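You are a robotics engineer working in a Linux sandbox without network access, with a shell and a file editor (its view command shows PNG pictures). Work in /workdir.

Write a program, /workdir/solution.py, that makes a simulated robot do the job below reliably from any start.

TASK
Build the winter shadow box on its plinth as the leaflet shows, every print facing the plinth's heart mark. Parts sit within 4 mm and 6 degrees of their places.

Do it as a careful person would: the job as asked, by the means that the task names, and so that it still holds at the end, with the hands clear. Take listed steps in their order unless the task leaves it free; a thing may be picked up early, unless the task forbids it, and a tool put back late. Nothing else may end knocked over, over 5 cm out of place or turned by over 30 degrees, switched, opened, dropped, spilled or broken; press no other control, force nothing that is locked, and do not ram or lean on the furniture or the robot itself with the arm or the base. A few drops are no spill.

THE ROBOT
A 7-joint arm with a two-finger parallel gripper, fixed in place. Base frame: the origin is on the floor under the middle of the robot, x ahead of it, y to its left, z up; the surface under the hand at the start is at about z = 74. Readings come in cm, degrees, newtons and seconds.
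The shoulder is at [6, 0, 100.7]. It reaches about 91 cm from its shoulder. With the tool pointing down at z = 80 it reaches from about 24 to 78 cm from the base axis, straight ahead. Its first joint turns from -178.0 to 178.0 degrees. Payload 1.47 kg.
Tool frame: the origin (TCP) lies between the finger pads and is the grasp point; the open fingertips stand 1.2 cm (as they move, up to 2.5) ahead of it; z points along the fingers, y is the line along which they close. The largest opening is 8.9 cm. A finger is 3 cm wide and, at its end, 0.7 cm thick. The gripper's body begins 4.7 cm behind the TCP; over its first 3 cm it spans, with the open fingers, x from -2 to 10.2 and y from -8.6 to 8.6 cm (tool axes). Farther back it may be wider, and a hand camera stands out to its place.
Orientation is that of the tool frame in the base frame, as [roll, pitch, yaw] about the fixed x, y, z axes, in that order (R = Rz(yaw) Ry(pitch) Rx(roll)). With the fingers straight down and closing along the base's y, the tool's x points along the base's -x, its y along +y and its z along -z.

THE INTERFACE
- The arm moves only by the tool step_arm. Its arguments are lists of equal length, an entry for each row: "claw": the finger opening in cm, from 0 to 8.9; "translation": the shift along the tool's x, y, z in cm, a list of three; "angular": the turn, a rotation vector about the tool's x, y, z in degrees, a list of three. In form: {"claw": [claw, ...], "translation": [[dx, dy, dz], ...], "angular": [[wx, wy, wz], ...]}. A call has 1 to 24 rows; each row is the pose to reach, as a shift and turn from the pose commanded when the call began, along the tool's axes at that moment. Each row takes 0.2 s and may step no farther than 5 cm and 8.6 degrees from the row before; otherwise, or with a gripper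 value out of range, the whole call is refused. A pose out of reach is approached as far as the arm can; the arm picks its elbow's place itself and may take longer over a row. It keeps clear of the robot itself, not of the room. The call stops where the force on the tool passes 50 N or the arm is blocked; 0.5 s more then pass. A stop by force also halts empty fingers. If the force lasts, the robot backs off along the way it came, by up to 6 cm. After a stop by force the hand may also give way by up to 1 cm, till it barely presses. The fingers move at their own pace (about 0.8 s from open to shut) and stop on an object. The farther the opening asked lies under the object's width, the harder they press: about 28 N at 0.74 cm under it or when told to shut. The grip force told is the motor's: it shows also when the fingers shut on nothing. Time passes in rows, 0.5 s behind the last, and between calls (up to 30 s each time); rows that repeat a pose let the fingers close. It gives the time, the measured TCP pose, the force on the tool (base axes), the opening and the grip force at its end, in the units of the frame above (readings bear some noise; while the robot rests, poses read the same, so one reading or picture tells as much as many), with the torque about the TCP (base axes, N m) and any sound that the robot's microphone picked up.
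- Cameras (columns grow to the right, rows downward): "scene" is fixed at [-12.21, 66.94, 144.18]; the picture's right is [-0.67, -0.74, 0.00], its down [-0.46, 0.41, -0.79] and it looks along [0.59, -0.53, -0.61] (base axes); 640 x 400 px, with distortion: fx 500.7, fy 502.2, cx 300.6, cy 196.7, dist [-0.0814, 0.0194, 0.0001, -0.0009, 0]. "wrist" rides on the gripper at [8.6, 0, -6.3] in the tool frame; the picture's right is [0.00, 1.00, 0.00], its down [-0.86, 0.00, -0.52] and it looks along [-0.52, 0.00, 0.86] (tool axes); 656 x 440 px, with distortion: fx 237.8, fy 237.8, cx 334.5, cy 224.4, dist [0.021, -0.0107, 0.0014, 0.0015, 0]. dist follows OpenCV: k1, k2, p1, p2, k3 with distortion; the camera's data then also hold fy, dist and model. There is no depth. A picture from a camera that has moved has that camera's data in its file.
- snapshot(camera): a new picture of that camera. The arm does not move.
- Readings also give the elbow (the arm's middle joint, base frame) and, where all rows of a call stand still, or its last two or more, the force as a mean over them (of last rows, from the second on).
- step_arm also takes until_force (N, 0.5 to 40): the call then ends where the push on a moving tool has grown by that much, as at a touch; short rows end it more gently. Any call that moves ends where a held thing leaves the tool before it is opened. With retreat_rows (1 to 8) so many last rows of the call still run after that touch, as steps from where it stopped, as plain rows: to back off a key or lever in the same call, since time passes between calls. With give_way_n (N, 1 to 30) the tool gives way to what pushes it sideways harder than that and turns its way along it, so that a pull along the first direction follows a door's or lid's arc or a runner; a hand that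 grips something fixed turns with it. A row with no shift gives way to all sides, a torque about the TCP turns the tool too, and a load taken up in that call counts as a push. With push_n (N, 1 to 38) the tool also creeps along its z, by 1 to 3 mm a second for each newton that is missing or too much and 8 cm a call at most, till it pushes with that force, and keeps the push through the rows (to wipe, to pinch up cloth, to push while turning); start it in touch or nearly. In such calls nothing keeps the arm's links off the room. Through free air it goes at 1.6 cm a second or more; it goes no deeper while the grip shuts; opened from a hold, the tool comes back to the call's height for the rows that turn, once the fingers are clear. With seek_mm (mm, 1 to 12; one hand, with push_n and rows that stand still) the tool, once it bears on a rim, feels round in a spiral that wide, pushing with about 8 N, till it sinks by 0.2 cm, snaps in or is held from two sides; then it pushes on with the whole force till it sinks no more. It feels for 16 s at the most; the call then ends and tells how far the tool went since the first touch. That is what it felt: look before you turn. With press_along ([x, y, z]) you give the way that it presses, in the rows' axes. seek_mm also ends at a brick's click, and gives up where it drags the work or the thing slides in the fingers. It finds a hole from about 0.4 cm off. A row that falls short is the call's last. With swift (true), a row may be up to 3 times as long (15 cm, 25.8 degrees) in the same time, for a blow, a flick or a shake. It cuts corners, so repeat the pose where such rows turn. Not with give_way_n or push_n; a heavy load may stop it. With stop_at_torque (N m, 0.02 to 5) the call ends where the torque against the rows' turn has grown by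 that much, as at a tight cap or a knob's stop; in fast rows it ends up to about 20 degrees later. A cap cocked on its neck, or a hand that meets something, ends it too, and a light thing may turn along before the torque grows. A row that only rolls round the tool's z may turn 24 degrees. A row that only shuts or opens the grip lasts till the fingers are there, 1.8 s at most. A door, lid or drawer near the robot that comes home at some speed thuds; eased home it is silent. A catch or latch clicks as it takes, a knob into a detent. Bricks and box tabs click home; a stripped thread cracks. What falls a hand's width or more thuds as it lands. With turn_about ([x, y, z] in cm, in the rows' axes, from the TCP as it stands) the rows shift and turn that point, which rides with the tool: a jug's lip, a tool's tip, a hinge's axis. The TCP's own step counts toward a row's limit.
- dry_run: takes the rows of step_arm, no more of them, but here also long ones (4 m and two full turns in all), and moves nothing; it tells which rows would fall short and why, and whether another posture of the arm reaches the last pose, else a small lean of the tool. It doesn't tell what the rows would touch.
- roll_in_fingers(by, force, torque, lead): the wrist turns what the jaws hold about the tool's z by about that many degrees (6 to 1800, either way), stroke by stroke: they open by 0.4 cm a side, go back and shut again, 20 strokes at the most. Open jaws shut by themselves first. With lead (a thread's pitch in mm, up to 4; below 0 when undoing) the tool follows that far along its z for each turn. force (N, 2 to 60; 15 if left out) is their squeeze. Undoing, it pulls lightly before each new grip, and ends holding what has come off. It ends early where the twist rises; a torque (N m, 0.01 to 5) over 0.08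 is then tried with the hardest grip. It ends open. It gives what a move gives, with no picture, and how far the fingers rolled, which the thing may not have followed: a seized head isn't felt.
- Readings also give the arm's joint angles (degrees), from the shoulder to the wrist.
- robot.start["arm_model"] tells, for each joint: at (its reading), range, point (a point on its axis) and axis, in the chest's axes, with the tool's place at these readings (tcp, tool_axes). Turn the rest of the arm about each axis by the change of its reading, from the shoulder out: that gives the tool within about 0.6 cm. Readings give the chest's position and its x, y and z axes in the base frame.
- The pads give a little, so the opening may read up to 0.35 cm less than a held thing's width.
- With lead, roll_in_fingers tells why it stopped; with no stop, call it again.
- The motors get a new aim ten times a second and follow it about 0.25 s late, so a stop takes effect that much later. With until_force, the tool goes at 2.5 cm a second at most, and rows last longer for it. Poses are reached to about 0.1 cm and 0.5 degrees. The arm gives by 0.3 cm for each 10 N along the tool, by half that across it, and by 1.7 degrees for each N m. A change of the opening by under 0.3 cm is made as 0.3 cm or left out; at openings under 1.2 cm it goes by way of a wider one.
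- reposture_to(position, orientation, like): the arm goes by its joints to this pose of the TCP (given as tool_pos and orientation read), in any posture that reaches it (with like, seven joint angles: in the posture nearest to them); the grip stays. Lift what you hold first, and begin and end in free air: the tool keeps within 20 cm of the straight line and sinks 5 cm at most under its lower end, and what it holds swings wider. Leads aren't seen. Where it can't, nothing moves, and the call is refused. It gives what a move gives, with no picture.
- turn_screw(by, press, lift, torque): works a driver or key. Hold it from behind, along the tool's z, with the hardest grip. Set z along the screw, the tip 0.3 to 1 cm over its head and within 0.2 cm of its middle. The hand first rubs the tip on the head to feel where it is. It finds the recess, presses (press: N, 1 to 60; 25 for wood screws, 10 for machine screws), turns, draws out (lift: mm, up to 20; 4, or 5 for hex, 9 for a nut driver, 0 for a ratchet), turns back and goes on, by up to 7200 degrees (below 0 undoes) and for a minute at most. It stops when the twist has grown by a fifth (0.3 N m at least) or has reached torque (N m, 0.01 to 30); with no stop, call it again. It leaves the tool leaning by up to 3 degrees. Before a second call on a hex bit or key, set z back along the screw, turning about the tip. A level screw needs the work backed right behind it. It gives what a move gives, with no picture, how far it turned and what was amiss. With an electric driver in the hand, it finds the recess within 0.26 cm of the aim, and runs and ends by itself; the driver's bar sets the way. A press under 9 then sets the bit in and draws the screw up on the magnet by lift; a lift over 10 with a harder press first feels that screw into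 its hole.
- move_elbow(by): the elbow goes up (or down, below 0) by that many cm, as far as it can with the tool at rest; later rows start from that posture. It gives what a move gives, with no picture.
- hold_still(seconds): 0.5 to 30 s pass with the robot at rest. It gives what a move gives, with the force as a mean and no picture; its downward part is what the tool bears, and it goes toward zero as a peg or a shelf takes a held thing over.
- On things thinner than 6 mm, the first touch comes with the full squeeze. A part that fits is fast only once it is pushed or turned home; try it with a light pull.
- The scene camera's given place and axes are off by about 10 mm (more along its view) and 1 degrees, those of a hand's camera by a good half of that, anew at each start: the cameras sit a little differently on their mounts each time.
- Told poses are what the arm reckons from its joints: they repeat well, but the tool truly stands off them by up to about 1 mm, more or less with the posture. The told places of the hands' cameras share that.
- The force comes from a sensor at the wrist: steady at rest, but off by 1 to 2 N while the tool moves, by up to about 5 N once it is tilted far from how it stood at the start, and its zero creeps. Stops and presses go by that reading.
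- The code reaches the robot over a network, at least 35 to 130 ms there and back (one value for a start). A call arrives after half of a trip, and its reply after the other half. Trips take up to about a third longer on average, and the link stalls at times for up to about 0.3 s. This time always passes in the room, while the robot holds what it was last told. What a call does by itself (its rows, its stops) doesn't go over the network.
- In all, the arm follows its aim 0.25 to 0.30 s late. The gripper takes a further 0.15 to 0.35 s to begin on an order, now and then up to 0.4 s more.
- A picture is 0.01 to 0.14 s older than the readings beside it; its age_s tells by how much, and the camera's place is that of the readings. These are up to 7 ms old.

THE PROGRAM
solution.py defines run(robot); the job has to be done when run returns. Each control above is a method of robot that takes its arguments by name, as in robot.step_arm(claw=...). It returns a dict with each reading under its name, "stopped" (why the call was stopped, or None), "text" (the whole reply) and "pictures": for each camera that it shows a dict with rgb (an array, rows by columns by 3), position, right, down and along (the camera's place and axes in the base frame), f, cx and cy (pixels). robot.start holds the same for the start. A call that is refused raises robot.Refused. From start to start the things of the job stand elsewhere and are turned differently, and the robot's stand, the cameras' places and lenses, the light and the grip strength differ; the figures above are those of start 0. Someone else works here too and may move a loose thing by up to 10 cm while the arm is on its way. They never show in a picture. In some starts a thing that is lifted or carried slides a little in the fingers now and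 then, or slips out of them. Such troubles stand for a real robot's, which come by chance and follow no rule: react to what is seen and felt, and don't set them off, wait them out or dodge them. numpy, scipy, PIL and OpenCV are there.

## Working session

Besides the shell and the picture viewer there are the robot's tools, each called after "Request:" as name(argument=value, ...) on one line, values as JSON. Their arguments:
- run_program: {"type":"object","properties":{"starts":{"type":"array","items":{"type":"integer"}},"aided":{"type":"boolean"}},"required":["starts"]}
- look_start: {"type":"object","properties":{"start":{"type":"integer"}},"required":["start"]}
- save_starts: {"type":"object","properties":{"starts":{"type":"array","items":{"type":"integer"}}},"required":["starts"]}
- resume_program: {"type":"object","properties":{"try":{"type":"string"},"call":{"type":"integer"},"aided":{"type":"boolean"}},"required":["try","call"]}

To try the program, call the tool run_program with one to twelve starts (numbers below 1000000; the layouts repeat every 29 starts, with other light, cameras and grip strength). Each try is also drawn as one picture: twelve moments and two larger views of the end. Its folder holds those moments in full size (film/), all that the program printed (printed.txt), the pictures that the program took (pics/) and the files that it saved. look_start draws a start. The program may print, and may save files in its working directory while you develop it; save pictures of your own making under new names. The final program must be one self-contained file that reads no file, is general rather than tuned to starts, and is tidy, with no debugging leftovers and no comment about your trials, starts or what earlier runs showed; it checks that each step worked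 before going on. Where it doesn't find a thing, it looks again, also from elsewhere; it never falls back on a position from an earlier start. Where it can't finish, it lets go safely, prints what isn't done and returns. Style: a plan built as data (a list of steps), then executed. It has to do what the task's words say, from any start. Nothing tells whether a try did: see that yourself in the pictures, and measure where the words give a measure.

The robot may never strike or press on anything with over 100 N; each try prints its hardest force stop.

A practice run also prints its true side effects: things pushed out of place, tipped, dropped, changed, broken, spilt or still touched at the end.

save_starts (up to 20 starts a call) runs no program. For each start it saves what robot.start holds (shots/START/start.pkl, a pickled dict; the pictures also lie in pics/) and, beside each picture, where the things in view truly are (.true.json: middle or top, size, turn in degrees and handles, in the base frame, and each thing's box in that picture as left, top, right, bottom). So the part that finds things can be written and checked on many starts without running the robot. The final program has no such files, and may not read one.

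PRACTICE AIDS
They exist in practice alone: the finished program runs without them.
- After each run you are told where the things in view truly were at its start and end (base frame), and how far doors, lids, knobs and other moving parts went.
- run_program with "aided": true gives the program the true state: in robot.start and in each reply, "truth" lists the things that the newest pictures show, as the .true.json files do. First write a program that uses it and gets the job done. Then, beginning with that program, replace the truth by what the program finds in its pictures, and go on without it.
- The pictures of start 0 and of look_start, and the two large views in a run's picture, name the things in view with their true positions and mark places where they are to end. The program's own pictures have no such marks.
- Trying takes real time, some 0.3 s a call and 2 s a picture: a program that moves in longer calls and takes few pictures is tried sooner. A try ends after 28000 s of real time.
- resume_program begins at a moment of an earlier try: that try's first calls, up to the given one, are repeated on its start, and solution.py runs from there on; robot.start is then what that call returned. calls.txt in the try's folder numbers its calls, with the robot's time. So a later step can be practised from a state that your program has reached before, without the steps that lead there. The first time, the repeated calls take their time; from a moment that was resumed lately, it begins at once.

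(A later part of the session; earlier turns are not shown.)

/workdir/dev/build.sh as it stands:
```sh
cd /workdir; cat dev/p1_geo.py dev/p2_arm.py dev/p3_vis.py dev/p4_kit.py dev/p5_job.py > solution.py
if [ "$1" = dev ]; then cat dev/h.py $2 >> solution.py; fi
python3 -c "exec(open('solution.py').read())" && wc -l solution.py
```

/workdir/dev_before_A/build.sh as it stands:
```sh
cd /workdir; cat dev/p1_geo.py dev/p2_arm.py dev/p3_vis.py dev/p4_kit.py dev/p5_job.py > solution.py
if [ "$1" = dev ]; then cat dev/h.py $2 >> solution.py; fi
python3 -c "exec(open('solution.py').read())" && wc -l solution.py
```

```bash
cd /workdir && cat dev/p4_kit.py
```

```text
# ---------------------------------------------------------------- the kit
# The kit's frame lies in the middle of the plinth's top, with x pointing away from the heart mark.
# A panel's frame lies in the middle of its foot, with z up and its print facing along -x.

PLINTH_HEIGHT = 77.0
BOARD_TOP, TABLE_TOP, RACK_TOP = -2.0, -3.0, -0.4
TAB, THICKNESS = 1.3, 0.3
WHITE = Colour(0.1, -0.015, 0.04, -0.6, 1.0)
SNOW = Colour(0.14, 0.0, 0.06, -0.9, 1.0)
YELLOW = Colour(0.24, -0.44, 0.075, -0.3, 0.25)
OCHRE = Colour(0.45, -0.92, 0.22, -1.6, 0.0)
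WOOD = Colour(0.33, -0.27, 0.1, -0.9, 0.1)
BROWN = Colour(0.33, -0.3, 0.06, -1.6, -0.3)
GREEN = Colour(-0.25, -0.3, 0.18, -1.7, -0.4)
TEAL = Colour(-0.55, -0.02, 0.2, -2.0, -0.5)
NAVY = Colour(0.0, 0.5, 0.2, -2.6, -0.9)
RED = Colour(0.95, 0.22, 0.25, -2.6, -0.8)


def mirrored(half):
    return tuple(half) + tuple((-y, z) for y, z in reversed(half))


@dataclass(frozen=True, eq=False)
class Panel:
    """A flat part that stands in a slot by its tab."""
    name: str
    colour: Colour
    outline: tuple              # (y, z), beginning at a corner of the tab
    station: tuple              # where the rack holds it
    slot: tuple                 # x, y and turn of its slot, in the plinth or in the lid's handle
    grip: tuple                 # y and z of the fingertips on it
    route: tuple = ()           # way points of its foot, as x, y, z and turn
    opening: float = 1.6        # of the fingers on their way down
    beside: float = 0.7         # where, across the slot, its tab is set down first
    tipped: float = 0.0         # how far it is tipped back as it goes in
    window: tuple = ()
    on_lid: bool = False

    def shape(self, hidden=0.0):
        """Its face about its middle, without the lowest part that a slot hides."""
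        return [Patch(np.array([(THICKNESS / 2, y, max(z, hidden)) for y, z in corners]) - self.middle[:3, 3],
                      self.colour, True, weight)
                for corners, weight in ((self.outline, 1.0), (self.window, -1.0)) if corners]

    def hold(self, lean=0.0, side=0):
        """The tool's pose on it, leaning in its plane; with `side` 180 the camera is on the other side."""
        return shift(0, *self.grip) @ turn('x', lean) @ shift(z=tip_lead(THICKNESS)) @ facing(-90 - side)

    @property
    def middle(self):
        return shift(*np.mean(self.bounds, axis=0))

    @property
    def bounds(self):
        ys, zs = zip(*self.outline)
        return (-THICKNESS / 2, min(ys), 0), (THICKNESS / 2, max(ys), max(zs))

    @property
    def slot_frame(self):
        return shift(*self.slot[:2]) @ turn('z', self.slot[2])

    @property
    def slot_length(self):
        return 2 * self.outline[0][0] + 0.15


SNOWMAN = Panel(
    'snowman', SNOW,
    mirrored([(0.8, 0), (0.8, TAB), (1.05, TAB), (1.1, 2.6), (0.6, 3.6), (0.7, 4.3), (0.45, 4.7), (0.45, 5.4)]),
    (-3, 15.5), (-3.4, -3.4, 0), (0, 1.8))
FIR_TREE = Panel(
    'fir tree', GREEN,
    mirrored([(0.6, 0), (0.6, TAB), (0.8, TAB), (0.8, 1.8), (1.5, 1.8), (0.6, 4.0), (0.05, 5.7)]),
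    (-3, 23.5), (-3.4, 3.4, 0), (0, 1.8))
VILLAGE = Panel(
    'village', OCHRE,
    ((4, 0), (4, TAB), (6, TAB), (5.5, 3.2), (4.3, 4.2), (3, 3.4), (1.5, 4.9), (0, 3.6), (-0.1, 4.8), (-0.8, 6.7),
     (-1.5, 4.8), (-1.5, 2.1), (-2.3, 2.1), (-2.3, 3.1), (-3.8, 4.2), (-5.3, 3.1), (-6, TAB), (-4, TAB), (-4, 0)),
    (2.5, 19.5), (-1.4, 0, 0), (-0.3, 1.9))
HILLS = Panel(
    'snowy hills', SNOW,
    ((4.5, 0), (4.5, TAB), (6, TAB), (6, 5.8), (4.5, 6.7), (3, 7.1), (1.2, 6.2), (-0.5, 4.4), (-2, 5.4),
     (-4.2, 5.8), (-6, 5.1), (-6, TAB), (-4.5, TAB), (-4.5, 0)),
    (7, 19.5), (0.6, 0, 0), (2.6, 5.05), opening=1.2)
SKY = Panel(
    'night sky', NAVY, mirrored([(5, 0), (5, TAB), (6.5, TAB), (6.5, 10.3)]),
    (15.5, 19.5), (5.6, 0, 0), (0, 6.1),
    ((14.7, 6.8, 0.7, 0), (14.7, 5.5, -1.2, 0), (9.2, 0, -1.2, 0), (9.2, 0, 1.5, 0)), beside=0.8)
WALL_OUTLINE = mirrored([(3.5, 0), (3.5, TAB), (5.75, TAB), (5.75, 10.3)])
LEFT_WALL = Panel(
    'left wall', BROWN, WALL_OUTLINE,
    (10.5, -19.5), (0, 6.75, -90), (0, 6.6),
    ((10.5, -10.5, 0.7, 0), (12, -8, -1.2, 0), (13, 2, -1.2, 0), (13, 8.8, -1.2, -90), (13, 8.8, 1.4, -90),
     (2, 8.8, 1.4, -90)), opening=2.0, beside=-0.8)
RIGHT_WALL = Panel(
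    'right wall', BROWN, WALL_OUTLINE,
    (15.5, -19.5), (0, -6.75, -90), (0, 6.6),
    ((14, -10.5, 0.7, 0), (13, -8, -1.2, 0), (13, -8.8, -1.2, -90), (13, -8.8, 1.4, -90), (2, -8.8, 1.4, -90)),
    opening=2.0, beside=0.8)
FRAME = Panel(
    'window frame', RED, mirrored([(5.5, 0), (5.5, TAB), (6.5, TAB), (6.5, 10.3)]),
    (11.3, 19.5), (-5.6, 0, 0), (0, 6.8), ((-6.8, 19.5, 0.7, 0), (-6.8, 12, 1.5, 0), (-6.8, 2, 1.5, 0)),
    opening=2.4, beside=-0.8, tipped=-5.0, window=mirrored([(5.5, 2.6), (5.5, 7.3), (4, 8.3)]))
# The toppers go to the rack's edge, and climb from there to over the lid.
TOPPER_ROUTE, CLIMB = ((0.58, 13.5, 0.7, 0),), ((0.58, 10.5, 12), (0.58, 6.5, 11.6))
HEART = Panel(
    'heart topper', RED,
    mirrored([(0.6, 0), (0.6, TAB), (0.75, 2.2), (1.7, 3.1), (2, 3.9), (1.75, 4.6), (1.1, 4.9), (0.05, 4.4)]),
    (-8.5, 23.5), (0, 2.4, 0), (0, 1.8), TOPPER_ROUTE, beside=0.58, on_lid=True)
ROUND = Panel(
    'round topper', TEAL,
    mirrored([(0.6, 0), (0.6, TAB), (0.85, 1.7), (1.55, 2.3), (1.8, 3.2), (1.55, 4.1), (0.9, 4.75), (0.05, 5)]),
    (-8.5, 15.5), (0, -2.4, 0), (0, 1.8), TOPPER_ROUTE, beside=0.58, on_lid=True)
PANELS = (SNOWMAN, FIR_TREE, VILLAGE, HILLS, SKY, LEFT_WALL, RIGHT_WALL, FRAME, HEART, ROUND)
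PLINTH_SLOTS = [(panel.slot_frame, panel.slot_length) for panel in PANELS if not panel.on_lid]


@dataclass(frozen=True, eq=False)
class Loose:
    """A white part that may lie anywhere about the board."""
    name: str
    shape: tuple
    bounds: tuple
    blob: tuple                 # radius that is white, radius beyond which it isn't
    attitudes: tuple            # the ways that it may lie
    doubt: tuple
    seat: np.ndarray            # where it belongs


# The tea light's frame lies in the middle of its body, the lid's in the middle of its plate's top.
LIGHT_RADIUS, LIGHT_FOOT, WELL_DEPTH = 1.85, 1.4, 1.35
LIGHT_TOP = Patch(circle(LIGHT_RADIUS, 1.35), WHITE)
FLAME = Patch(np.vstack([circle(0.2, 1.6), circle(0.36, 2.1), circle(0.08, 3.1)]), YELLOW, weight=0.7)
TEA_LIGHT = Loose(
    'tea light', (Patch(np.vstack([circle(LIGHT_RADIUS, -LIGHT_FOOT), LIGHT_TOP.points]), WHITE), FLAME),
    ((-1.85, -1.85, -LIGHT_FOOT), (1.85, 1.85, 3.1)), (1.5, 2.7),
    (shift(), *(turn('z', way) @ turn('y', lean) for lean in (30, 60, 90) for way in range(0, 360, 20))),
    (0.7, 0.7, 0.7, 20, 20, 0), shift(3.2, 0, LIGHT_FOOT - WELL_DEPTH))
HANDLE_TOP, HANDLE_WIDTH, SKIRT = 1.5, 1.8, 0.9
LID = Loose(
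    'lid', (Patch(corners_of((-6.3, -7.45, -1.3), (6.3, 7.45, 0)), WHITE),
            Patch(corners_of((-0.9, -4.5, 0), (0.9, 4.5, HANDLE_TOP)), WOOD, weight=0.7)),
    ((-6.3, -7.45, -1.3), (6.3, 7.45, HANDLE_TOP)), (6.0, 9.5),
    tuple(turn('z', way) for way in range(-90, 90, 10)), (1.5, 1.5, 0.5, 5, 5, 8), shift(z=9.4))
HANDLE_MARKS = np.vstack(
    [slot_marks(topper.slot_frame, topper.slot_length) for topper in (HEART, ROUND)]
    + [marks((side * 0.9, -4.4, 0), (side * 0.9, 4.4, 0), (side, 0, 0), RISE, BLUE) for side in (-1, 1)]
    + [marks((-0.8, -4.5, 0), (0.8, -4.5, 0), (0, -1, 0), RISE, BLUE, 0.3)])

# The table, the board, the plinth in its nest and the two racks, as opposite corners.
FIXTURES = (((-60, -70, -9), (60, 70, TABLE_TOP)), ((-12, -28, -9), (18, 28, BOARD_TOP)), ((-8, -9.2, -9), (8, 9.2, 0)),
            ((-11, 12.5, -9), (18, 26.5, RACK_TOP)), ((8.5, -24, -9), (17.5, -15, RACK_TOP)))
```

```bash
cd /workdir && sed -n 1,420p dev/p5_job.py
```

```text
# ---------------------------------------------------------------- finding things

LOOKOUTS = ((40, 22), (50, 5), (45, 40), (40, -20))
# Tool places over the plinth, with yaw and pitch, from which it is measured together with the camera's mount.
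PLINTH_VIEWS = ((0, 0, 15, -90, 0), (0, -5, 15, -90, 25), (7, 0, 15, -90, 0), (0, 0, 8, -90, 0),
                (0, 0, 14, -180, 0), (0, 5, 15, -270, 25), (0, 0, 14, -270, 0), (0, 0, 8, -270, 0))
SURVEYS = (((-8, 18), (12, 14), (14, -2), (2, -12), (-8, 2)), ((-9, -16), (12, -20), (17, 6), (8, 30), (-6, 32)))
CAMERA_AHEAD = 8.6
PANEL_VIEWS = ((-17, 2), (-14, 13), (0, 15), (14, 13), (17, 2))
SEARCH_PLACES = ((0, 2), (-7, 17), (10, 17), (14, 0), (12, -16), (-4, -14), (-14, 4), (-6, 30))
# Ways in which a panel may come to rest, as its lean and its roll in its own plane, and how likely they are.
FALLS = (([(0, roll) for roll in (-15, 0, 15)], 1.0),
         ([(0, side * roll) for roll in range(30, 136, 15) for side in (-1, 1)], 0.95),
         ([(lean, 0) for lean in (-90, -30, -15, 15, 30, 90)]
          + [(lean, roll) for lean in (-70, -48, 48, 70) for roll in range(0, 360, 45)], 0.9))
PLINTH_MARKS = np.vstack([slot_marks(frame, length) for frame, length in PLINTH_SLOTS])


def find_slots(picture, frame, span, turns, cell=0.2):
    """The pose within `span` of a frame at which the plinth's pattern of slots fits best, and how well."""
    half = round(9 / cell)
    cells = np.arange(-span - 9, span + 9.01, cell)
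    grey = picture.sample(picture.project(apply(frame, grid(cells, cells)))) @ np.array(WARM, np.float32)
    filled = cv2.morphologyEx(grey, cv2.MORPH_CLOSE, np.ones((7, 7)))
    grooves = cv2.GaussianBlur((filled - grey) / (filled + 30), (0, 0), 1.2)
    found = []
    for way in turns:
        pattern = np.zeros((2 * half + 1,) * 2, np.float32)
        for slot, length in PLINTH_SLOTS:
            ends = apply(turn('z', way) @ slot, [(0, -length / 2, 0), (0, length / 2, 0)])[:, 1::-1] / cell + half
            cv2.line(pattern, *(ends * 16).round().astype(int).tolist(), 1, 1, cv2.LINE_8, 4)
        scores = cv2.matchTemplate(grooves, cv2.GaussianBlur(pattern, (0, 0), 1.5), cv2.TM_CCOEFF_NORMED)
        row, column = np.unravel_index(scores.argmax(), scores.shape)
        found.append((frame @ shift(row * cell - span, column * cell - span) @ turn('z', way), scores.max()))
    return best_of(found)


def measure_plinth(pictures, kit):
    """The plinth's pose and the share of its marks that agree; corrects the mount of the pictures."""
    corners = corners_of((-5, -5, 0), (5, 5, 0))[::2]
    seen = []
    for picture in pictures:
        frame, _ = fit([picture], find_slots(picture, kit, 2.4, (-2, 0, 2))[0], PLINTH_MARKS, (1, 1, 1, 1, 1, 3))
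        seen.append(picture.project(apply(frame, corners)))

    def misses(change):
        points = apply(kit @ twist(change), corners)
        pixels = [picture.project(points, picture.told @ twist(change[6:])) for picture in pictures]
        return np.r_[(np.array(pixels) - seen).ravel(), change / (3, 3, 3, 0.01, 0.01, 5, 1, 1, 1, 1, 1, 1)]

    change = least_squares(misses, np.zeros(12)).x
    for picture in pictures:
        picture.mount = twist(change[6:])
    return fit(pictures, kit @ twist(change), PLINTH_MARKS, (1, 1, 1, 0.01, 0.01, 2), (2.5, 1.5), np.ones(6))


def pose_of(loose, pictures, place):
    """The pose of a loose part that lies near a place, and how well the pictures agree."""
    for _ in range(2):
        frames = [shift(*place) @ attitude for attitude in loose.attitudes]
        frame, _ = best_of((frame, agreement(pictures, frame, loose.shape)) for frame in frames)
        frame, score = match(pictures, frame, loose.shape, loose.doubt)
        place = frame[:3, 3]
    return frame, score


def sightings(loose, pictures, kit, taken):
    """Rough poses at which the pictures may show a loose part, the likeliest first; none within the boxes `taken`."""
    places = blobs(pictures, kit @ shift(z=-0.65), WHITE, *loose.blob, (-19, 27), (-38, 34))
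    found = []
    for place in places[gaps(places, taken) > 0.5][:4]:
        aside = [np.linalg.norm(picture.project(place) - picture.middle) for picture in pictures]
        found.append(pose_of(loose, [pictures[index] for index in np.argsort(aside)[:3]], place))
        if found[-1][1] > 0.3:
            break
    return [frame for frame, score in sorted(found, key=lambda item: -item[1]) if score > 0.15]


def panel_near(panel, pictures, corner, extent, yaw, boxes):
    """The pose at which a panel lies within some extent, among other things, and how sure that is."""
    shape = panel.shape()

    def credit(frame):
        """Less for a pose within something else, or sunk as only a slot allows, or in mid air."""
        points = apply(frame, shape[0].points)
        within = gaps(frame[None, :3, 3], boxes[len(FIXTURES):])[0] < 0.2
        sunk, floats = gaps(points + (0, 0, 0.5), boxes).min() == 0, gaps(points, boxes).min() > 0.7
        return 0.3 if within or floats else 0.8 if sunk else 1.0

    found = [(corner, 0.0)]
    for falls, likely in FALLS:
        attitudes = [turn('z', yaw + way) @ turn('y', lean) @ turn('x', roll)
                     for way in range(-84, 90, 12) for lean, roll in falls]
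        for rough in [rough for rough in sweep(pictures, corner, extent, shape, attitudes) if credit(rough) > 0.5][:3]:
            frame, score = match(pictures, rough, shape, (0.5, 0.5, 0.5, 8, 8, 8))
            found.append((frame @ inverse(panel.middle), score * likely * credit(frame)))
    return best_of(found)


def squared(light):
    """The tea light's pose with x in the plane of its lean; if it leans but little it stands upright."""
    axis = light[:3, 2]
    lean = tilt(light) if tilt(light) > 12 else 0
    return shift(*light[:3, 3]) @ turn('z', math.degrees(math.atan2(axis[1], axis[0])) if lean else 0) @ turn('y', lean)


# ---------------------------------------------------------------- the work

STRAY_OPENING, LIGHT_OPENING, LID_OPENING = 1.6, 5.3, 4.0


@dataclass
class Load:
    """What the hand holds."""
    part: object
    hold: np.ndarray            # the tool's pose in the part's frame
    way: list                   # the part's poses since it was taken
    least_width: float          # if the fingers read less, it is gone


class Builder:
    """Knows where the parts are and carries out the steps."""

    def __init__(self, robot):
        self.arm = Arm(robot)
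        self.kit = self.handle = self.load = None
        self.places = {}

    # ---- moving about

    def obstacles(self, without=None):
        boxes = [(self.kit, low, high) for low, high in FIXTURES]
        boxes += [(frame, *part.bounds) for part, frame in self.places.items() if part is not without]
        # The leaflet leans back somewhere beyond the board and what lies there.
        foot = max([17.0] + [apply(inverse(self.kit), frame[:3, 3])[0] for frame in self.places.values()]) + 3
        return boxes + [(self.kit @ shift(foot, 0, TABLE_TOP) @ turn('y', 27), (0, -40, 0), (9, 40, 40))]

    @property
    def level(self):
        """Height at which the empty hand passes over all parts."""
        tops = [apply(frame, corners_of(*part.bounds))[:, 2].max() for part, frame in self.places.items()]
        return max([self.kit[2, 3] + 9] + tops) + 7

    def room(self, tools, opening, part):
        """How much of its margins the hand keeps at the worst of some poses, when it is after a part."""
        points, margins = hand_points(opening)
        boxes = self.obstacles(part)
        return min((gaps(apply(tool, points), boxes) / margins).min() for tool in tools)

    def choose(self, options, opening, part):
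        """Of options (how awkward, the choice, its tool poses) the easiest that has room and is in reach."""
        rooms = [self.room(tools, opening, part) for _, _, tools in options]
        costs = [awkward + 40 * max(0, 1.3 - room) for (awkward, _, _), room in zip(options, rooms)]
        for index in np.argsort(costs):
            _, choice, tools = options[index]
            if rooms[index] > 0.4 and self.arm.reaches(tools[0], self.level):
                return choice
        raise Trouble(f'the hand has no room for the {part.name}')

    def centre(self):
        """Takes the hand over the plinth, with the elbow straight up."""
        self.arm.travel(at_height(self.kit @ facing(-90), self.level + 2), self.level)
        self.arm.straighten(self.arm.aim)

    def view(self, x, y, above=0.0):
        """A picture with the camera over a place of the kit's frame, or as near to it as the arm comes."""
        tool = self.kit @ shift(min(x, 17), y - CAMERA_AHEAD) @ facing(-90)
        tool[:2, 3] *= max(1, 27 / np.linalg.norm(tool[:2, 3]))
        with suppress(Trouble):
            self.arm.travel(at_height(tool, self.level + above), self.level)
        return self.arm.look()

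    # ---- looking

    def find_plinth(self):
        arm = self.arm
        for x, y in LOOKOUTS:
            arm.straighten(shift(x, y, PLINTH_HEIGHT + 27) @ facing(-90))
            kit, score = find_slots(arm.look(), shift(x, y, PLINTH_HEIGHT), 35, range(0, 360, 4))
            if score < 0.35:
                continue
            pictures = []
            for *place, yaw, pitch in PLINTH_VIEWS:
                arm.travel(kit @ shift(*place) @ facing(yaw) @ turn('y', pitch), kit[2, 3] + 14)
                pictures.append(arm.look())
            kit, share = measure_plinth(pictures, kit)
            if share > 0.7:
                board = apply(kit, grid(np.arange(9, 17.0), np.arange(-8, 8.0), BOARD_TOP))
                colours = [picture.sample(pixels)[picture.holds(pixels)]
                           for picture in pictures for pixels in [picture.project(board)]]
                self.kit, arm.mount, arm.board = kit, pictures[0].mount, np.median(np.vstack(colours), axis=0)
                self.places = {panel: self.station(panel) for panel in PANELS}
                return
        raise Trouble('the plinth was not found')

    def find(self, loose):
        """Looks the board over for a loose part, then measures it from near by."""
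        pictures = []
        for survey in SURVEYS:
            pictures += [self.view(x, y, 6) for x, y in survey]
            if loose is not LID:
                self.places.update((LID, frame) for frame in sightings(LID, pictures, self.kit, [])[:1])
            taken = [(frame, *part.bounds) for part, frame in self.places.items() if part is not loose]
            for rough in sightings(loose, pictures, self.kit, taken):
                x, y, _ = apply(inverse(self.kit), rough[:3, 3])
                near = [self.view(x + dx, y + dy) for dx, dy in ((-11, 3), (9, 3), (0, 13))]
                frame, score = pose_of(loose, near, rough[:3, 3])
                if score > 0.3:
                    self.places[loose] = frame
                    return frame
        raise Trouble(f'the {loose.name} was not found')

    def stands(self, panel, frame):
        """Whether a panel stands in a slot; looks from up to three sides."""
        middle = frame @ panel.middle
        for x, y in ((-9, 0), (-11, 6), (9, 0)):
            eye = apply(inverse(self.kit) @ frame, (x, y, 0))
            picture = self.view(eye[0], eye[1] + 6 * abs(frame[0, 0]))
            seen, score = match([picture], middle, panel.shape(TAB), (0.1, 0.2, 0.5, 0, 1.5, 0))
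            if score > 0.25 and seen[2, 3] - middle[2, 3] < 0.45:
                return True
        return False

    def locate(self, panel):
        """Looks for a panel round the place where it was last, then all over the board."""
        last = inverse(self.kit) @ self.places[panel] @ panel.middle
        boxes = self.obstacles(panel)
        extent = (18, 18, max(last[2, 3], panel.middle[2, 3]) + 1.5 - TABLE_TOP)

        def look_round(x, y):
            pictures = [self.view(x + dx, y + dy) for dx, dy in PANEL_VIEWS]
            return panel_near(panel, pictures, self.kit @ shift(x - 9, y - 9, TABLE_TOP), extent, heading(last), boxes)

        found = []
        for place in (last[:2, 3], *SEARCH_PLACES):
            frame, score = look_round(*place)
            seen_at = (inverse(self.kit) @ frame @ panel.middle)[:2, 3]
            found.append(look_round(*seen_at) if score > 0.18 and math.dist(seen_at, place) > 4 else (frame, score))
            if found[-1][1] > 0.3:
                break
        frame, score = best_of(found)
        if score < 0.2:
            raise Trouble(f'the {panel.name} was not found')
        self.places[panel] = frame
        return frame

    # ---- handling

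    def station(self, panel):
        return self.kit @ shift(*panel.station, RACK_TOP - TAB)

    def take(self, part, frame, hold, opening, width):
        """Comes down on a part and grips it; `width` is what the fingers should then read."""
        arm, grasp, squeeze = self.arm, frame @ hold, max(0.0, width - 0.8)
        up = unit((0, 0, 1) - grasp[2, 1] * grasp[:3, 1])
        arm.travel(shift(*5.5 * up) @ grasp, self.level, claw=opening)
        if isinstance(part, Loose):
            seen, score = match([arm.look()], frame, part.shape, (0.6, 0.6, 0, 0, 0, 0))
            if score < 0.2 or np.linalg.norm(seen[:3, 3] - frame[:3, 3]) > 0.5:
                raise Trouble(f'the {part.name} has moved')
        if arm.touch(grasp, 4, 0.4) and arm.tool[2, 3] > grasp[2, 3] + 0.3:
            raise Trouble(f'the fingers met something on their way to the {part.name}')
        if not (width + squeeze) / 2 < arm.grip(squeeze) < 1.15 * width + 0.15:
            raise Trouble(f'the fingers missed the {part.name}')
        self.load = Load(part, hold, [frame], (width + squeeze) / 2)
        self.carry(shift(*(TAB + 1.1) * up) @ frame, step=0.6)

    def holding(self):
        return self.load is not None and self.arm.width > self.load.least_width

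    def check_hold(self):
        if not self.holding():
            raise Trouble(f'the {self.load.part.name} slipped out')

    def carry(self, *frames, step=3.0):
        """Takes the held part through some poses."""
        self.load.way += frames
        self.arm.move(*(frame @ self.load.hold for frame in frames), step=step)
        self.check_hold()

    def skim(self, *frames):
        """Feels the way through some poses with the held part. Where it has slid and catches on an edge,
        it is lifted over; returns by how much."""
        arm, lift = self.arm, 0.0
        for frame in frames:
            while arm.feel(raised(frame, lift) @ self.load.hold, 3.5, 0.3):
                self.check_hold()
                lift += 1.0
                if lift > 5:
                    raise Trouble(f'the {self.load.part.name} is caught on something')
                self.carry(raised(arm.aim, 1.0) @ inverse(self.load.hold), step=0.3)
            self.load.way.append(raised(frame, lift))
        return lift

    def lift_to(self, frame):
        """Takes the held part to above a pose, no higher than is needed to pass over things."""
        part, hold = self.load.part, self.load.hold
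        ends, boxes = (self.arm.aim, frame @ hold), self.obstacles(part)
        points = apply(inverse(hold), box_points(*part.bounds))
        lowest = max(ends[0][2, 3], ends[1][2, 3] + 1.6)
        for height in lowest + np.arange(14):
            over = [at_height(tool, height) for tool in ends]
            tools = between(*over, 0.6, 4)
            swept = np.vstack([apply(raised(tool, -1.2), points) for tool in tools])
            if self.room(tools[::3], self.arm.width, part) > 1.2 and gaps(swept, boxes).min() > 0.3:
                break
        self.carry(over[0] @ inverse(hold), step=1.5)
        self.skim(over[1] @ inverse(hold))

    def height_over(self, frame):
        return self.arm.tool[2, 3] - (frame @ self.load.hold)[2, 3]

    def set_down(self, frame):
        """Lowers the held part until it stands at about a pose; notes how far it has slid in the fingers."""
        if not self.arm.touch(raised(frame, -1.0) @ self.load.hold) or not self.holding():
            raise Trouble(f'the {self.load.part.name} met nothing where it was to be set down')
        self.load.hold = inverse(frame) @ raised(frame @ self.load.hold, self.height_over(frame))
        self.load.way = [frame, raised(frame, 0.7)]

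    def lower_in(self, seat, depth, across):
        """Lowers the held part into an opening of some depth; if it stays on the rim, feels round for it."""
        arm, hold = self.arm, self.load.hold
        self.carry(raised(seat, depth + 0.35), step=0.3)
        arm.feel(raised(seat, -0.3) @ hold, 3, 0.15)
        for radius in (0.12, 0.22, 0.35, 0.5, None):
            height = self.height_over(seat)
            self.check_hold()
            if height < depth - 0.55:
                return
            if radius is None:
                raise Trouble(f'the {self.load.part.name} does not go in')
            spiral = [shift(min(across, radius, 0.05 * k) * math.cos(k * math.pi / 4),
                            min(radius, 0.07 * k) * math.sin(k * math.pi / 4)) for k in range(1, 17)] + [shift()] * 2
            arm.follow([raised(seat, height) @ offset @ hold for offset in spiral],
                       push_n=4, press_along=(-(seat @ hold)[2, :3]).tolist())

    def regrip(self, frame, hold):
        """Lets a panel that stands settle between loose fingers, and takes it anew."""
        self.arm.grip(0.8)
        self.arm.move(frame @ hold, step=0.15)
        self.arm.grip(0)
        self.load.hold = hold

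    def stand(self, frame, hold):
        """Sets a panel down on its tab; takes it anew unless it sits in the fingers as it should."""
        self.set_down(frame)
        if not alike(self.load.hold, hold, 0.3, 3):
            self.regrip(frame, hold)
            self.carry(raised(frame, 0.4), step=0.3)
            self.set_down(frame)

    def release(self, frame):
        """Opens the fingers and lifts the hand clear."""
        arm, self.places[self.load.part], self.load = self.arm, frame, None
        arm.grip(arm.width + (0.9 if arm.width < 1 else 1.4))
        arm.move(raised(arm.aim, 4), step=1)
        arm.move(at_height(arm.aim, max(self.level, arm.aim[2, 3])))

    def let_go(self):
        """After a trouble: puts back what the hand still holds and lifts the hand clear."""
        arm = self.arm
        if self.holding():
            way, hold = self.load.way, self.load.hold
            here = np.argmin([np.linalg.norm((frame @ hold - arm.tool)[:3, 3]) for frame in way[1:]]) + 1
            with suppress(Trouble):
                self.skim(raised(arm.aim, 1) @ inverse(hold), *way[here:0:-1])
                if isinstance(self.load.part, Panel):
                    self.lower_in(way[0], TAB, 0.2)
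            arm.touch(raised(arm.aim, -16) if self.height_over(way[0]) > 0.5 else arm.aim)
            self.release(way[0])
        elif self.kit is not None:
            if self.load is not None:
                self.places[self.load.part], self.load = arm.tool @ inverse(self.load.hold), None
            arm.grip(min(8.9, max(arm.claw, arm.width + 0.6)))
            arm.move(at_height(arm.aim, max(self.level, arm.aim[2, 3])), step=1.5)

    # ---- the steps

    def bring_from_rack(self, panel, rim):
        """Takes a panel out of the rack and along its route, to stand at `rim`."""
        station = self.station(panel)
        # Where the rack is far off, the tool leans in the panel's plane.
        for lean in range(0, 41, 4):
            hold = panel.hold(lean)
            if max(stretch(station @ hold), stretch(at_height(station @ hold, self.level))) < FULL_STRETCH:
                break
        self.take(panel, station, hold, panel.opening, THICKNESS)
        aside = station @ shift(-0.8, 0, TAB)
        if self.skim(raised(aside, 1.1)):
            self.stand(aside, hold)
            self.carry(raised(aside, 1.1), step=0.6)
        route = [self.kit @ shift(x, y, z) @ turn('z', way) @ turn('y', panel.tipped) for x, y, z, way in panel.route]
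        self.skim(*route)
        if panel.on_lid:
            self.carry(*(self.kit @ shift(*point) for point in CLIMB))
        self.skim(raised(rim, 0.7))
        self.stand(rim, hold)

    def bring_back(self, panel, frame, rim):
        """Takes a panel up where it came to rest, to stand at `rim`."""
        options = []
        for lean in range(-60, 61, 10):
            for higher in (0, 1, 2):
                for side in (0, 180):
                    hold = raised(panel.hold(lean, side), higher)
                    awkward = math.hypot(tilt(frame @ hold), 1.3 * lean) + 6 * higher + side / 18
                    if tilt(frame @ hold) < 70 and (frame @ hold)[2, 2] < 0:
                        options.append((awkward, (hold, panel.hold(0, side)), [frame @ hold, rim @ hold]))
        hold, upright = self.choose(options, STRAY_OPENING, panel)
        self.take(panel, frame, hold, STRAY_OPENING, THICKNESS)
        self.lift_to(rim)
        self.stand(rim, upright)

    def insert_panel(self, panel):
        station = self.station(panel)
        seat = (self.handle if panel.on_lid else self.kit) @ panel.slot_frame @ shift(z=-TAB)
        rim, tipped = seat @ shift(panel.beside, 0, TAB), seat @ turn('y', panel.tipped)
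        self.centre()
```

```bash
cd /workdir && sed -n '421,$p' dev/p5_job.py; cat dev/h.py; cat dev/sum.py
```

```text
        frame = self.places[panel]
        if not (alike(frame, station, 0.01, 1) and self.stands(panel, station)):
            frame = self.locate(panel)
        if alike(frame @ panel.middle, seat @ panel.middle, 0.45, 6):
            self.places[panel] = seat
            return
        if alike(frame @ panel.middle, station @ panel.middle, 0.45, 6):
            self.bring_from_rack(panel, rim)
        else:
            self.bring_back(panel, frame, rim)
        self.carry(raised(rim, 0.35), step=0.3)
        self.lower_in(tipped, TAB, 0.2)
        if panel.tipped:
            # It comes upright between loose fingers, so that it can find its way between the walls.
            self.carry(raised(seat @ turn('y', 0.6 * panel.tipped), self.height_over(tipped)), step=0.1)
            self.regrip(seat, self.load.hold)
        self.release(seat)
        if not self.stands(panel, seat):
            raise Trouble(f'the {panel.name} does not stand in its slot')

    def light_hold(self, light):
        """A hold on the tea light as it lies: along its axis if possible, else with the camera on the flame's side."""
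        options = []
        for way in range(0, 360, 12):
            for pitch in (0, 15, -15, 30, -30):
                attitude = turn('y', -tilt(light)) @ turn('z', way) @ turn('y', pitch)
                angle = math.degrees(math.acos(np.clip(attitude[2, 2], -1, 1)))
                past = max(0.65, 1.05 - angle / 40)
                hold = shift(z=0.45) @ attitude @ shift(z=tip_lead(2 * LIGHT_RADIUS) - past) @ facing(-180)
                askew = math.degrees(math.asin(min(1, abs(hold[2, 1]))))
                awkward = angle + 2 * askew + 0.6 * abs(pitch) + 40 * (angle > 45 and hold[2, 0] < 0)
                if askew < 26:
                    options.append((awkward + 0.01 * abs(wrist_yaw(light @ hold) + 150), hold, [light @ hold]))
        return self.choose(options, LIGHT_OPENING, TEA_LIGHT)

    def resting_place(self, light, hold):
        """A pose on the board in which the tea light comes to stand, with room to take it from straight above."""
        spots = apply(self.kit, grid(np.arange(-9.5, 14, 2.5), np.arange(-25, 11, 2.5), BOARD_TOP + 1.5)).reshape(-1, 3)
        spots = [spot for spot in spots[gaps(spots, self.obstacles(TEA_LIGHT)[2:]) > 3.2]
                 if any(self.room([shift(*spot) @ shift(z=1.6) @ facing(yaw)], LIGHT_OPENING, TEA_LIGHT) > 1.3
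                        for yaw in (-90, -180, -270))]
        options = []
        for lean in {min(lean, tilt(light)) for lean in (0, 15, 28, 90)}:
            height = LIGHT_FOOT * math.cos(math.radians(lean)) + LIGHT_RADIUS * math.sin(math.radians(lean))
            for spot in spots:
                for way in range(0, 360, 30):
                    rest = shift(*spot) @ shift(z=height - 1.5) @ turn('z', way) @ turn('y', lean)
                    tools = [rest @ hold]
                    if lean > 45:
                        # If it can't be stood up from this hold, it is laid where the best hold can be had.
                        tools.append(rest @ turn('y', -60) @ shift(z=2) @ facing(-180))
                    awkward = math.hypot(tilt(tools[0]), 2 * lean) + 0.2 * np.linalg.norm(spot - light[:3, 3])
                    options.append((awkward, rest, tools))
        return self.choose(options, LIGHT_OPENING, TEA_LIGHT)

    def insert_light(self):
        self.centre()
        for _ in range(4):
            light = self.places[TEA_LIGHT] = squared(self.find(TEA_LIGHT))
            hold = self.light_hold(light)
            ready = tilt(light) < 1 and tilt(hold) < 1
            if ready:
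                rest = self.kit @ TEA_LIGHT.seat @ turn('z', -180 - wrist_yaw(self.kit @ hold))
            else:
                rest = self.resting_place(light, hold)
            self.take(TEA_LIGHT, light, hold, LIGHT_OPENING, 2 * LIGHT_RADIUS)
            if ready:
                break
            self.lift_to(rest)
            self.set_down(rest)
            self.release(rest)
            self.centre()
        else:
            raise Trouble('the tea light does not come to stand')
        rim = shift(y=-4.2, z=WELL_DEPTH) @ rest
        self.lift_to(rim)
        self.set_down(rim)
        self.carry(raised(rim, 0.35), step=0.3)
        self.lower_in(rest, WELL_DEPTH, 0.5)
        self.release(rest)
        x, y, _ = TEA_LIGHT.seat[:3, 3]
        seen, score = match([self.view(x + 3, y + dy) for dy in (12, 1)], rest, (LIGHT_TOP, FLAME), (0.4, 0.4, 0.7, 0, 0, 0))
        if score < 0.2 or np.linalg.norm(seen[:3, 3] - rest[:3, 3]) > 0.5:
            raise Trouble('the tea light does not stand in its well')

    def put_lid_on(self):
        arm, seat = self.arm, self.kit @ LID.seat
        self.centre()
        lid = self.find(LID)
        holds = [shift(z=0.15 + abs(pitch) / 40) @ turn('z', way) @ turn('x', pitch)
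                 @ shift(z=tip_lead(HANDLE_WIDTH)) @ facing(-90) for pitch in (0, 15, -15) for way in (0, 180)]
        options = [(tilt(hold) + 0.01 * abs(wrist_yaw(lid @ hold) + 130), hold, [lid @ hold]) for hold in holds]
        hold = self.choose(options, LID_OPENING, LID)
        self.take(LID, lid, hold, LID_OPENING, HANDLE_WIDTH)
        seat = seat @ turn('z', 180 * (hold[1, 0] < 0))
        self.lift_to(raised(seat, 1.4))
        # The lid may sit a little askew in the fingers: see how, and go by that.
        seen, score = match([arm.look()], arm.tool @ inverse(hold), LID.shape, (0.7, 0.7, 0.7, 4, 4, 3))
        if score < 0.35:
            raise Trouble('the lid is not seen in the hand')
        self.load.hold = inverse(seen) @ arm.tool
        self.carry(raised(seat, 3), step=1)
        self.lower_in(seat, SKIRT, 0.5)
        self.release(seat)
        self.measure_lid()

    def measure_lid(self):
        """Checks that the lid sits on the box, and notes where the slots in its handle are."""
        seat = self.kit @ LID.seat
        pictures = [self.view(x, CAMERA_AHEAD) for x in (-6, 0)]
        seen, score = match(pictures, seat, LID.shape, (0.5, 0.5, 0.5, 3, 3, 3))
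        if score < 0.35 or tilt(seen) > 2 or np.linalg.norm(seen[:3, 3] - seat[:3, 3]) > 0.4:
            raise Trouble('the lid does not sit on the box')
        level = at_height(shift(*seen[:3, 3]) @ turn('z', heading(seen)), seat[2, 3] + HANDLE_TOP)
        self.handle, _ = fit(pictures[1:], level, HANDLE_MARKS, (0.3, 0.3, 0.02, 0.01, 0.01, 1))

    def withdraw(self):
        self.arm.travel(at_height(self.kit @ shift(-6) @ facing(-90), self.level + 5), self.level, claw=6)


# ---------------------------------------------------------------- the plan

ATTEMPTS = 6
Step = namedtuple('Step', 'title action arguments', defaults=((),))


def panel_step(panel):
    return Step(f'set the {panel.name} in its slot', Builder.insert_panel, (panel,))


PLAN = [
    Step('find the plinth', Builder.find_plinth),
    panel_step(SNOWMAN),
    panel_step(FIR_TREE),
    panel_step(VILLAGE),
    panel_step(HILLS),
    Step('set the tea light in its well', Builder.insert_light),
    panel_step(SKY),
    panel_step(LEFT_WALL),
    panel_step(RIGHT_WALL),
    panel_step(FRAME),
    Step('put the lid on', Builder.put_lid_on),
    panel_step(ROUND),
    panel_step(HEART),
    Step('take the hand away', Builder.withdraw),
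]


def carry_out(builder, step, robot):
    """Tries a step until it has worked; false if it never does."""
    for _ in range(ATTEMPTS):
        try:
            step.action(builder, *step.arguments)
            return True
        except (Trouble, robot.Refused) as trouble:
            print(f'{step.title}: {trouble}')
            with suppress(Trouble, robot.Refused):
                builder.let_go()
    return False


def run(robot):
    builder = Builder(robot)
    for number, step in enumerate(PLAN):
        if not carry_out(builder, step, robot):
            print('Not done:', '; '.join(left.title for left in PLAN[number:]))
            return
    print('The shadow box is built.')


# ================= DEV HARNESS
import pickle,time as _t
np.set_printoptions(precision=2,suppress=True,linewidth=220)
_run=run
def run(robot):
    out=open('out.txt','w');LOG=[];S={'truth':{},'t':0,'b':None,'n':0}
    def say(*a): print(f"[{S['n']}]",*a,file=out,flush=True)
    def kit(p): return apply(inverse(S['b'].kit),p) if S['b'] and S['b'].kit is not None else np.array(p)
    class Proxy:
        start=robot.start;Refused=robot.Refused
        def __getattr__(self,name):
            def call(**k):
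                r=getattr(robot,name)(**k);S['n']+=1
                if name=='snapshot':
                    d=r['pictures']['wrist' if 'wrist' in r['pictures'] else 'scene'];d=dict(d,rgb=cv2.imencode('.jpg',d['rgb'][...,::-1],[1,97,cv2.IMWRITE_JPEG_SAMPLING_FACTOR,cv2.IMWRITE_JPEG_SAMPLING_FACTOR_444])[1])
                    LOG.append((S['n'],d,r.get('truth'),S['b'].arm.tool));S['truth']=r.get('truth') or []
                if r.get('stopped') and not ('until_force' in k and 'left the tool' not in r['stopped']): say('STOP',name,r['stopped'],kit(r['tool_pos']),r['contact_force'],r['gripper_width'])
                if name!='snapshot' and name!='dry_run':
                    if np.linalg.norm(r['contact_force'])>9: say('FORCE',r['contact_force'],kit(r['tool_pos']))
                    for w in('leant','thud','crack','sound'):
                        if w in r['text']: say('TEXT',[l for l in r['text'].split('\n') if w in l])
                return r
            return call
    def wrap(owner,name,show):
        f=owner[name] if isinstance(owner,dict) else getattr(owner,name)
        def g(*a,**k):
            try: r=f(*a,**k)
            except Trouble as e:
                if not hasattr(e,'s'): e.s=1;say('TROUBLE',name,e)
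                raise
            show(r,*a);return r
        owner.__setitem__(name,g) if isinstance(owner,dict) else setattr(owner,name,g)
    def near(p):
        c=[t for t in S['truth'] if 'centre' in t and 'board' not in t['name'] and 'plinth' not in t['name']]
        if not c: return ''
        t=min(c,key=lambda t:np.linalg.norm(np.array(t['centre'])[:2]-p[:2])+.3*abs(t['centre'][2]-p[2]));return f"| {t['name']} {kit(t['centre'])} tilt {t['tilt']} yaw {t['yaw']}"
    G=globals()
    wrap(G,'match',lambda r,p,f,s,d:tuple(d) not in(LID.doubt,TEA_LIGHT.doubt,(.5,.5,.5,8,8,8)) and say('  match',untwist(inverse(f)@r[0]),round(r[1],2),near(r[0][:3,3])))
    wrap(G,'pose_of',lambda r,l,p,c:say('  pose',l.name,len(p),kit(r[0][:3,3]),round(tilt(r[0]),1),round(heading(r[0])),round(r[1],2),near(r[0][:3,3])))
    wrap(G,'panel_near',lambda r,p,*a:say('  NEAR',p.name,kit((r[0]@p.middle)[:3,3]),untwist(r[0])[3:].round(),round(r[1],2),near((r[0]@p.middle)[:3,3])))
    wrap(Builder,'lift_to',lambda r,b,f:say('  lift_to',round(b.height_over(f),1)))
    wrap(G,'measure_plinth',lambda r,p,k:say('plinth',untwist(r[0]),round(r[1],2),untwist(p[0].mount)))
    wrap(G,'find_slots',lambda r,p,f,s,t:s>9 and say('slots',untwist(r[0]),r[1]))
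    wrap(Builder,'__init__',lambda r,b,_:S.update(b=b))
    wrap(Builder,'take',lambda r,b,p,f,h,*a:say('took',p.name,b.arm.width,'yaw',round(wrist_yaw(f@h)),'pitch',round(tilt(f@h)),b.arm.reply['joint angles']))
    wrap(Builder,'set_down',lambda r,b,f:say('  set_down',kit(f[:3,3]),round(tilt(f)),'hold',b.load.hold[:3,3],'yaw',round(wrist_yaw(b.arm.tool)),'pitch',round(tilt(b.arm.tool))) or isinstance(b.load.part,Panel) and rel(b,'  inhand'))
    wrap(Builder,'lower_in',lambda r,b,f,*a:say('  lower_in',(b.arm.tool-f@b.load.hold)[:3,3],b.arm.force))
    wrap(Builder,'measure_lid',lambda r,b:say('  handle',untwist(inverse(b.kit)@b.handle)))
    def inhand(b,tag):
        r=robot.snapshot(camera='wrist');S['n']+=1;T=r.get('truth')
        if not T or not b.load: return
        key=b.load.part.name.split()[-1];c=[t for t in T if key in t['name'] and 'centre' in t]
        if not c: return
        t=min(c,key=lambda t:np.linalg.norm(np.array(t['centre'])-b.arm.tool[:3,3]));p=apply(inverse(b.arm.tool),t['centre']);l=b.load
        if hasattr(l,'p') and np.linalg.norm(p-l.p)>.25: say('SLIDE',tag,len(l.way),p-l.p,'tilt',t['tilt'],'dt',round(l.t-l.t0,1),round(b.arm.reply['time']-l.t0,1),b.arm.width)
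        if not hasattr(l,'p'): l.t0=b.arm.reply['time']
        l.p,l.t=p,b.arm.reply['time']
    _carry=Builder.carry
    def carry(b,*f,**k):
        if WATCH and len(b.load.way)==1: inhand(b,'')
        _carry(b,*f,**k)
        if WATCH and k.get('step',3)>.5: inhand(b,'carry')
    WATCH=bool(robot.start.get('truth'))
    _skim=Builder.skim
    def skim(b,*f):
        S['skim']=1
        try: return _skim(b,*f)
        finally: S['skim']=0
    Builder.skim=skim
    wrap(Arm,'feel',lambda r,a,*_:r and S.get('skim') and say('BUMP',kit((a.tool@inverse(S['b'].load.hold))[:3,3]),a.force,a.width,a.reply['stopped']))
    def rel(b,tag):
        if not WATCH: return
        r=robot.snapshot(camera='wrist');S['n']+=1;c=[t for t in r.get('truth') or [] if b.load.part.name.split()[0].replace('left','side').replace('right','side') in t['name'] and 'centre' in t]
        if not c: return say(tag,'unseen')
        t=min(c,key=lambda t:np.linalg.norm(np.array(t['centre'])-b.arm.tool[:3,3]));lo,hi=b.load.part.bounds
        say(tag,apply(inverse(b.arm.tool@inverse(b.load.hold)),t['centre'])-(np.array(lo)+hi)/2,'tilt',t['tilt'])
    wrap(Builder,'regrip',lambda r,b,f,h:say('  REGRIP',b.arm.width) or rel(b,'  inhand'))
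    wrap(Builder,'carry',lambda *a:0);wrap(Builder,'choose',lambda *a:0);wrap(Builder,'find',lambda *a:0)
    wrap(Arm,'follow',lambda r,a,p:0)
    _co=carry_out
    def co(b,step,rb): say('==',step.title,b.arm.reply['time']);return _co(b,step,rb)
    G['carry_out']=co
    _lg=Builder.let_go
    def lg(b):
        if b.kit is not None:
            b.arm.look();say('let_go',b.holding(),kit(b.arm.tool[:3,3]),near(b.arm.tool[:3,3]))
        _lg(b)
    Builder.let_go=lg
    if 'hook' in G: hook(say,S,robot)
    try: _run(Proxy())
    finally:
        b=S['b'];pickle.dump(dict(log=LOG,K=b.kit,mount=b.arm.mount,board=b.arm.board),open('log.pkl','wb'))
# summary of runs: sum.py RUNPREFIX
import sys,glob,re,pickle,numpy as np
np.set_printoptions(precision=2,suppress=True,linewidth=200)
for d in sorted(glob.glob(f'runs/{sys.argv[1]}_*'),key=lambda d:int(d.split('start')[1])):
    L=open(d+'/out.txt').read().split('\n');print('##',d,int(d.split('start')[1])%29,'');step=''
    nom={'snowman':4.25,'fir':4.25,'village':4.35,'snowy':7.5,'night':8.55,'left':9.05,'right':9.05,'window':9.25,'heart':4.25,'round':4.25};c=0
    for i,l in enumerate(L):
        if '==' in l: step=l.split()[4];continue
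        show=any(k in l for k in('TROUBLE','STOP','FORCE','TEXT','SLIDE','let_go','BUMP','NEAR','SLIP','FAILED'))
        if 'took' in l: pitch=int(l.split('pitch')[1].split()[0])
        if 'set_down' in l and 'hold' in l and step in nom:
            z=float(l.split('hold [')[1].split(']')[0].split()[2])-nom[step]-2.45*(np.cos(np.radians(pitch))-1);show=abs(z)>.25;l+=f' slid {z:.2f}'
        if 'lower_in' in l:
            n=int(l[1:].split(']')[0])-int(L[i-1][1:].split(']')[0]);show=n>6
            l+=f' calls {n}'
        if ' match' in l and step in nom:
            v=l.split('[')[2].split(']');z=float(v[0].split()[2]);q=float(v[1].split()[0]);show=z>.25 or z<-.6 or q<.25
        if 'inhand' in l and '[' in l[3:]:
            v=np.array(l.split('[')[2].split(']')[0].split(),float);show=abs(v).max()>.25 or float(l.split()[-1])>(7 if step=='window' else 2)
        c+=show
        if show and c<int((sys.argv+[14])[2]): print('  ',step,re.sub(' +',' ',l.split('stopped in row')[0] if 'BUMP' in l else l)[:230])
```

```bash
cd /workdir && bash dev/build.sh dev; ls runs | tail -5
```

```text
1329 solution.py
027_start156
028_start148
028_start149
028_start151
028_start158
```

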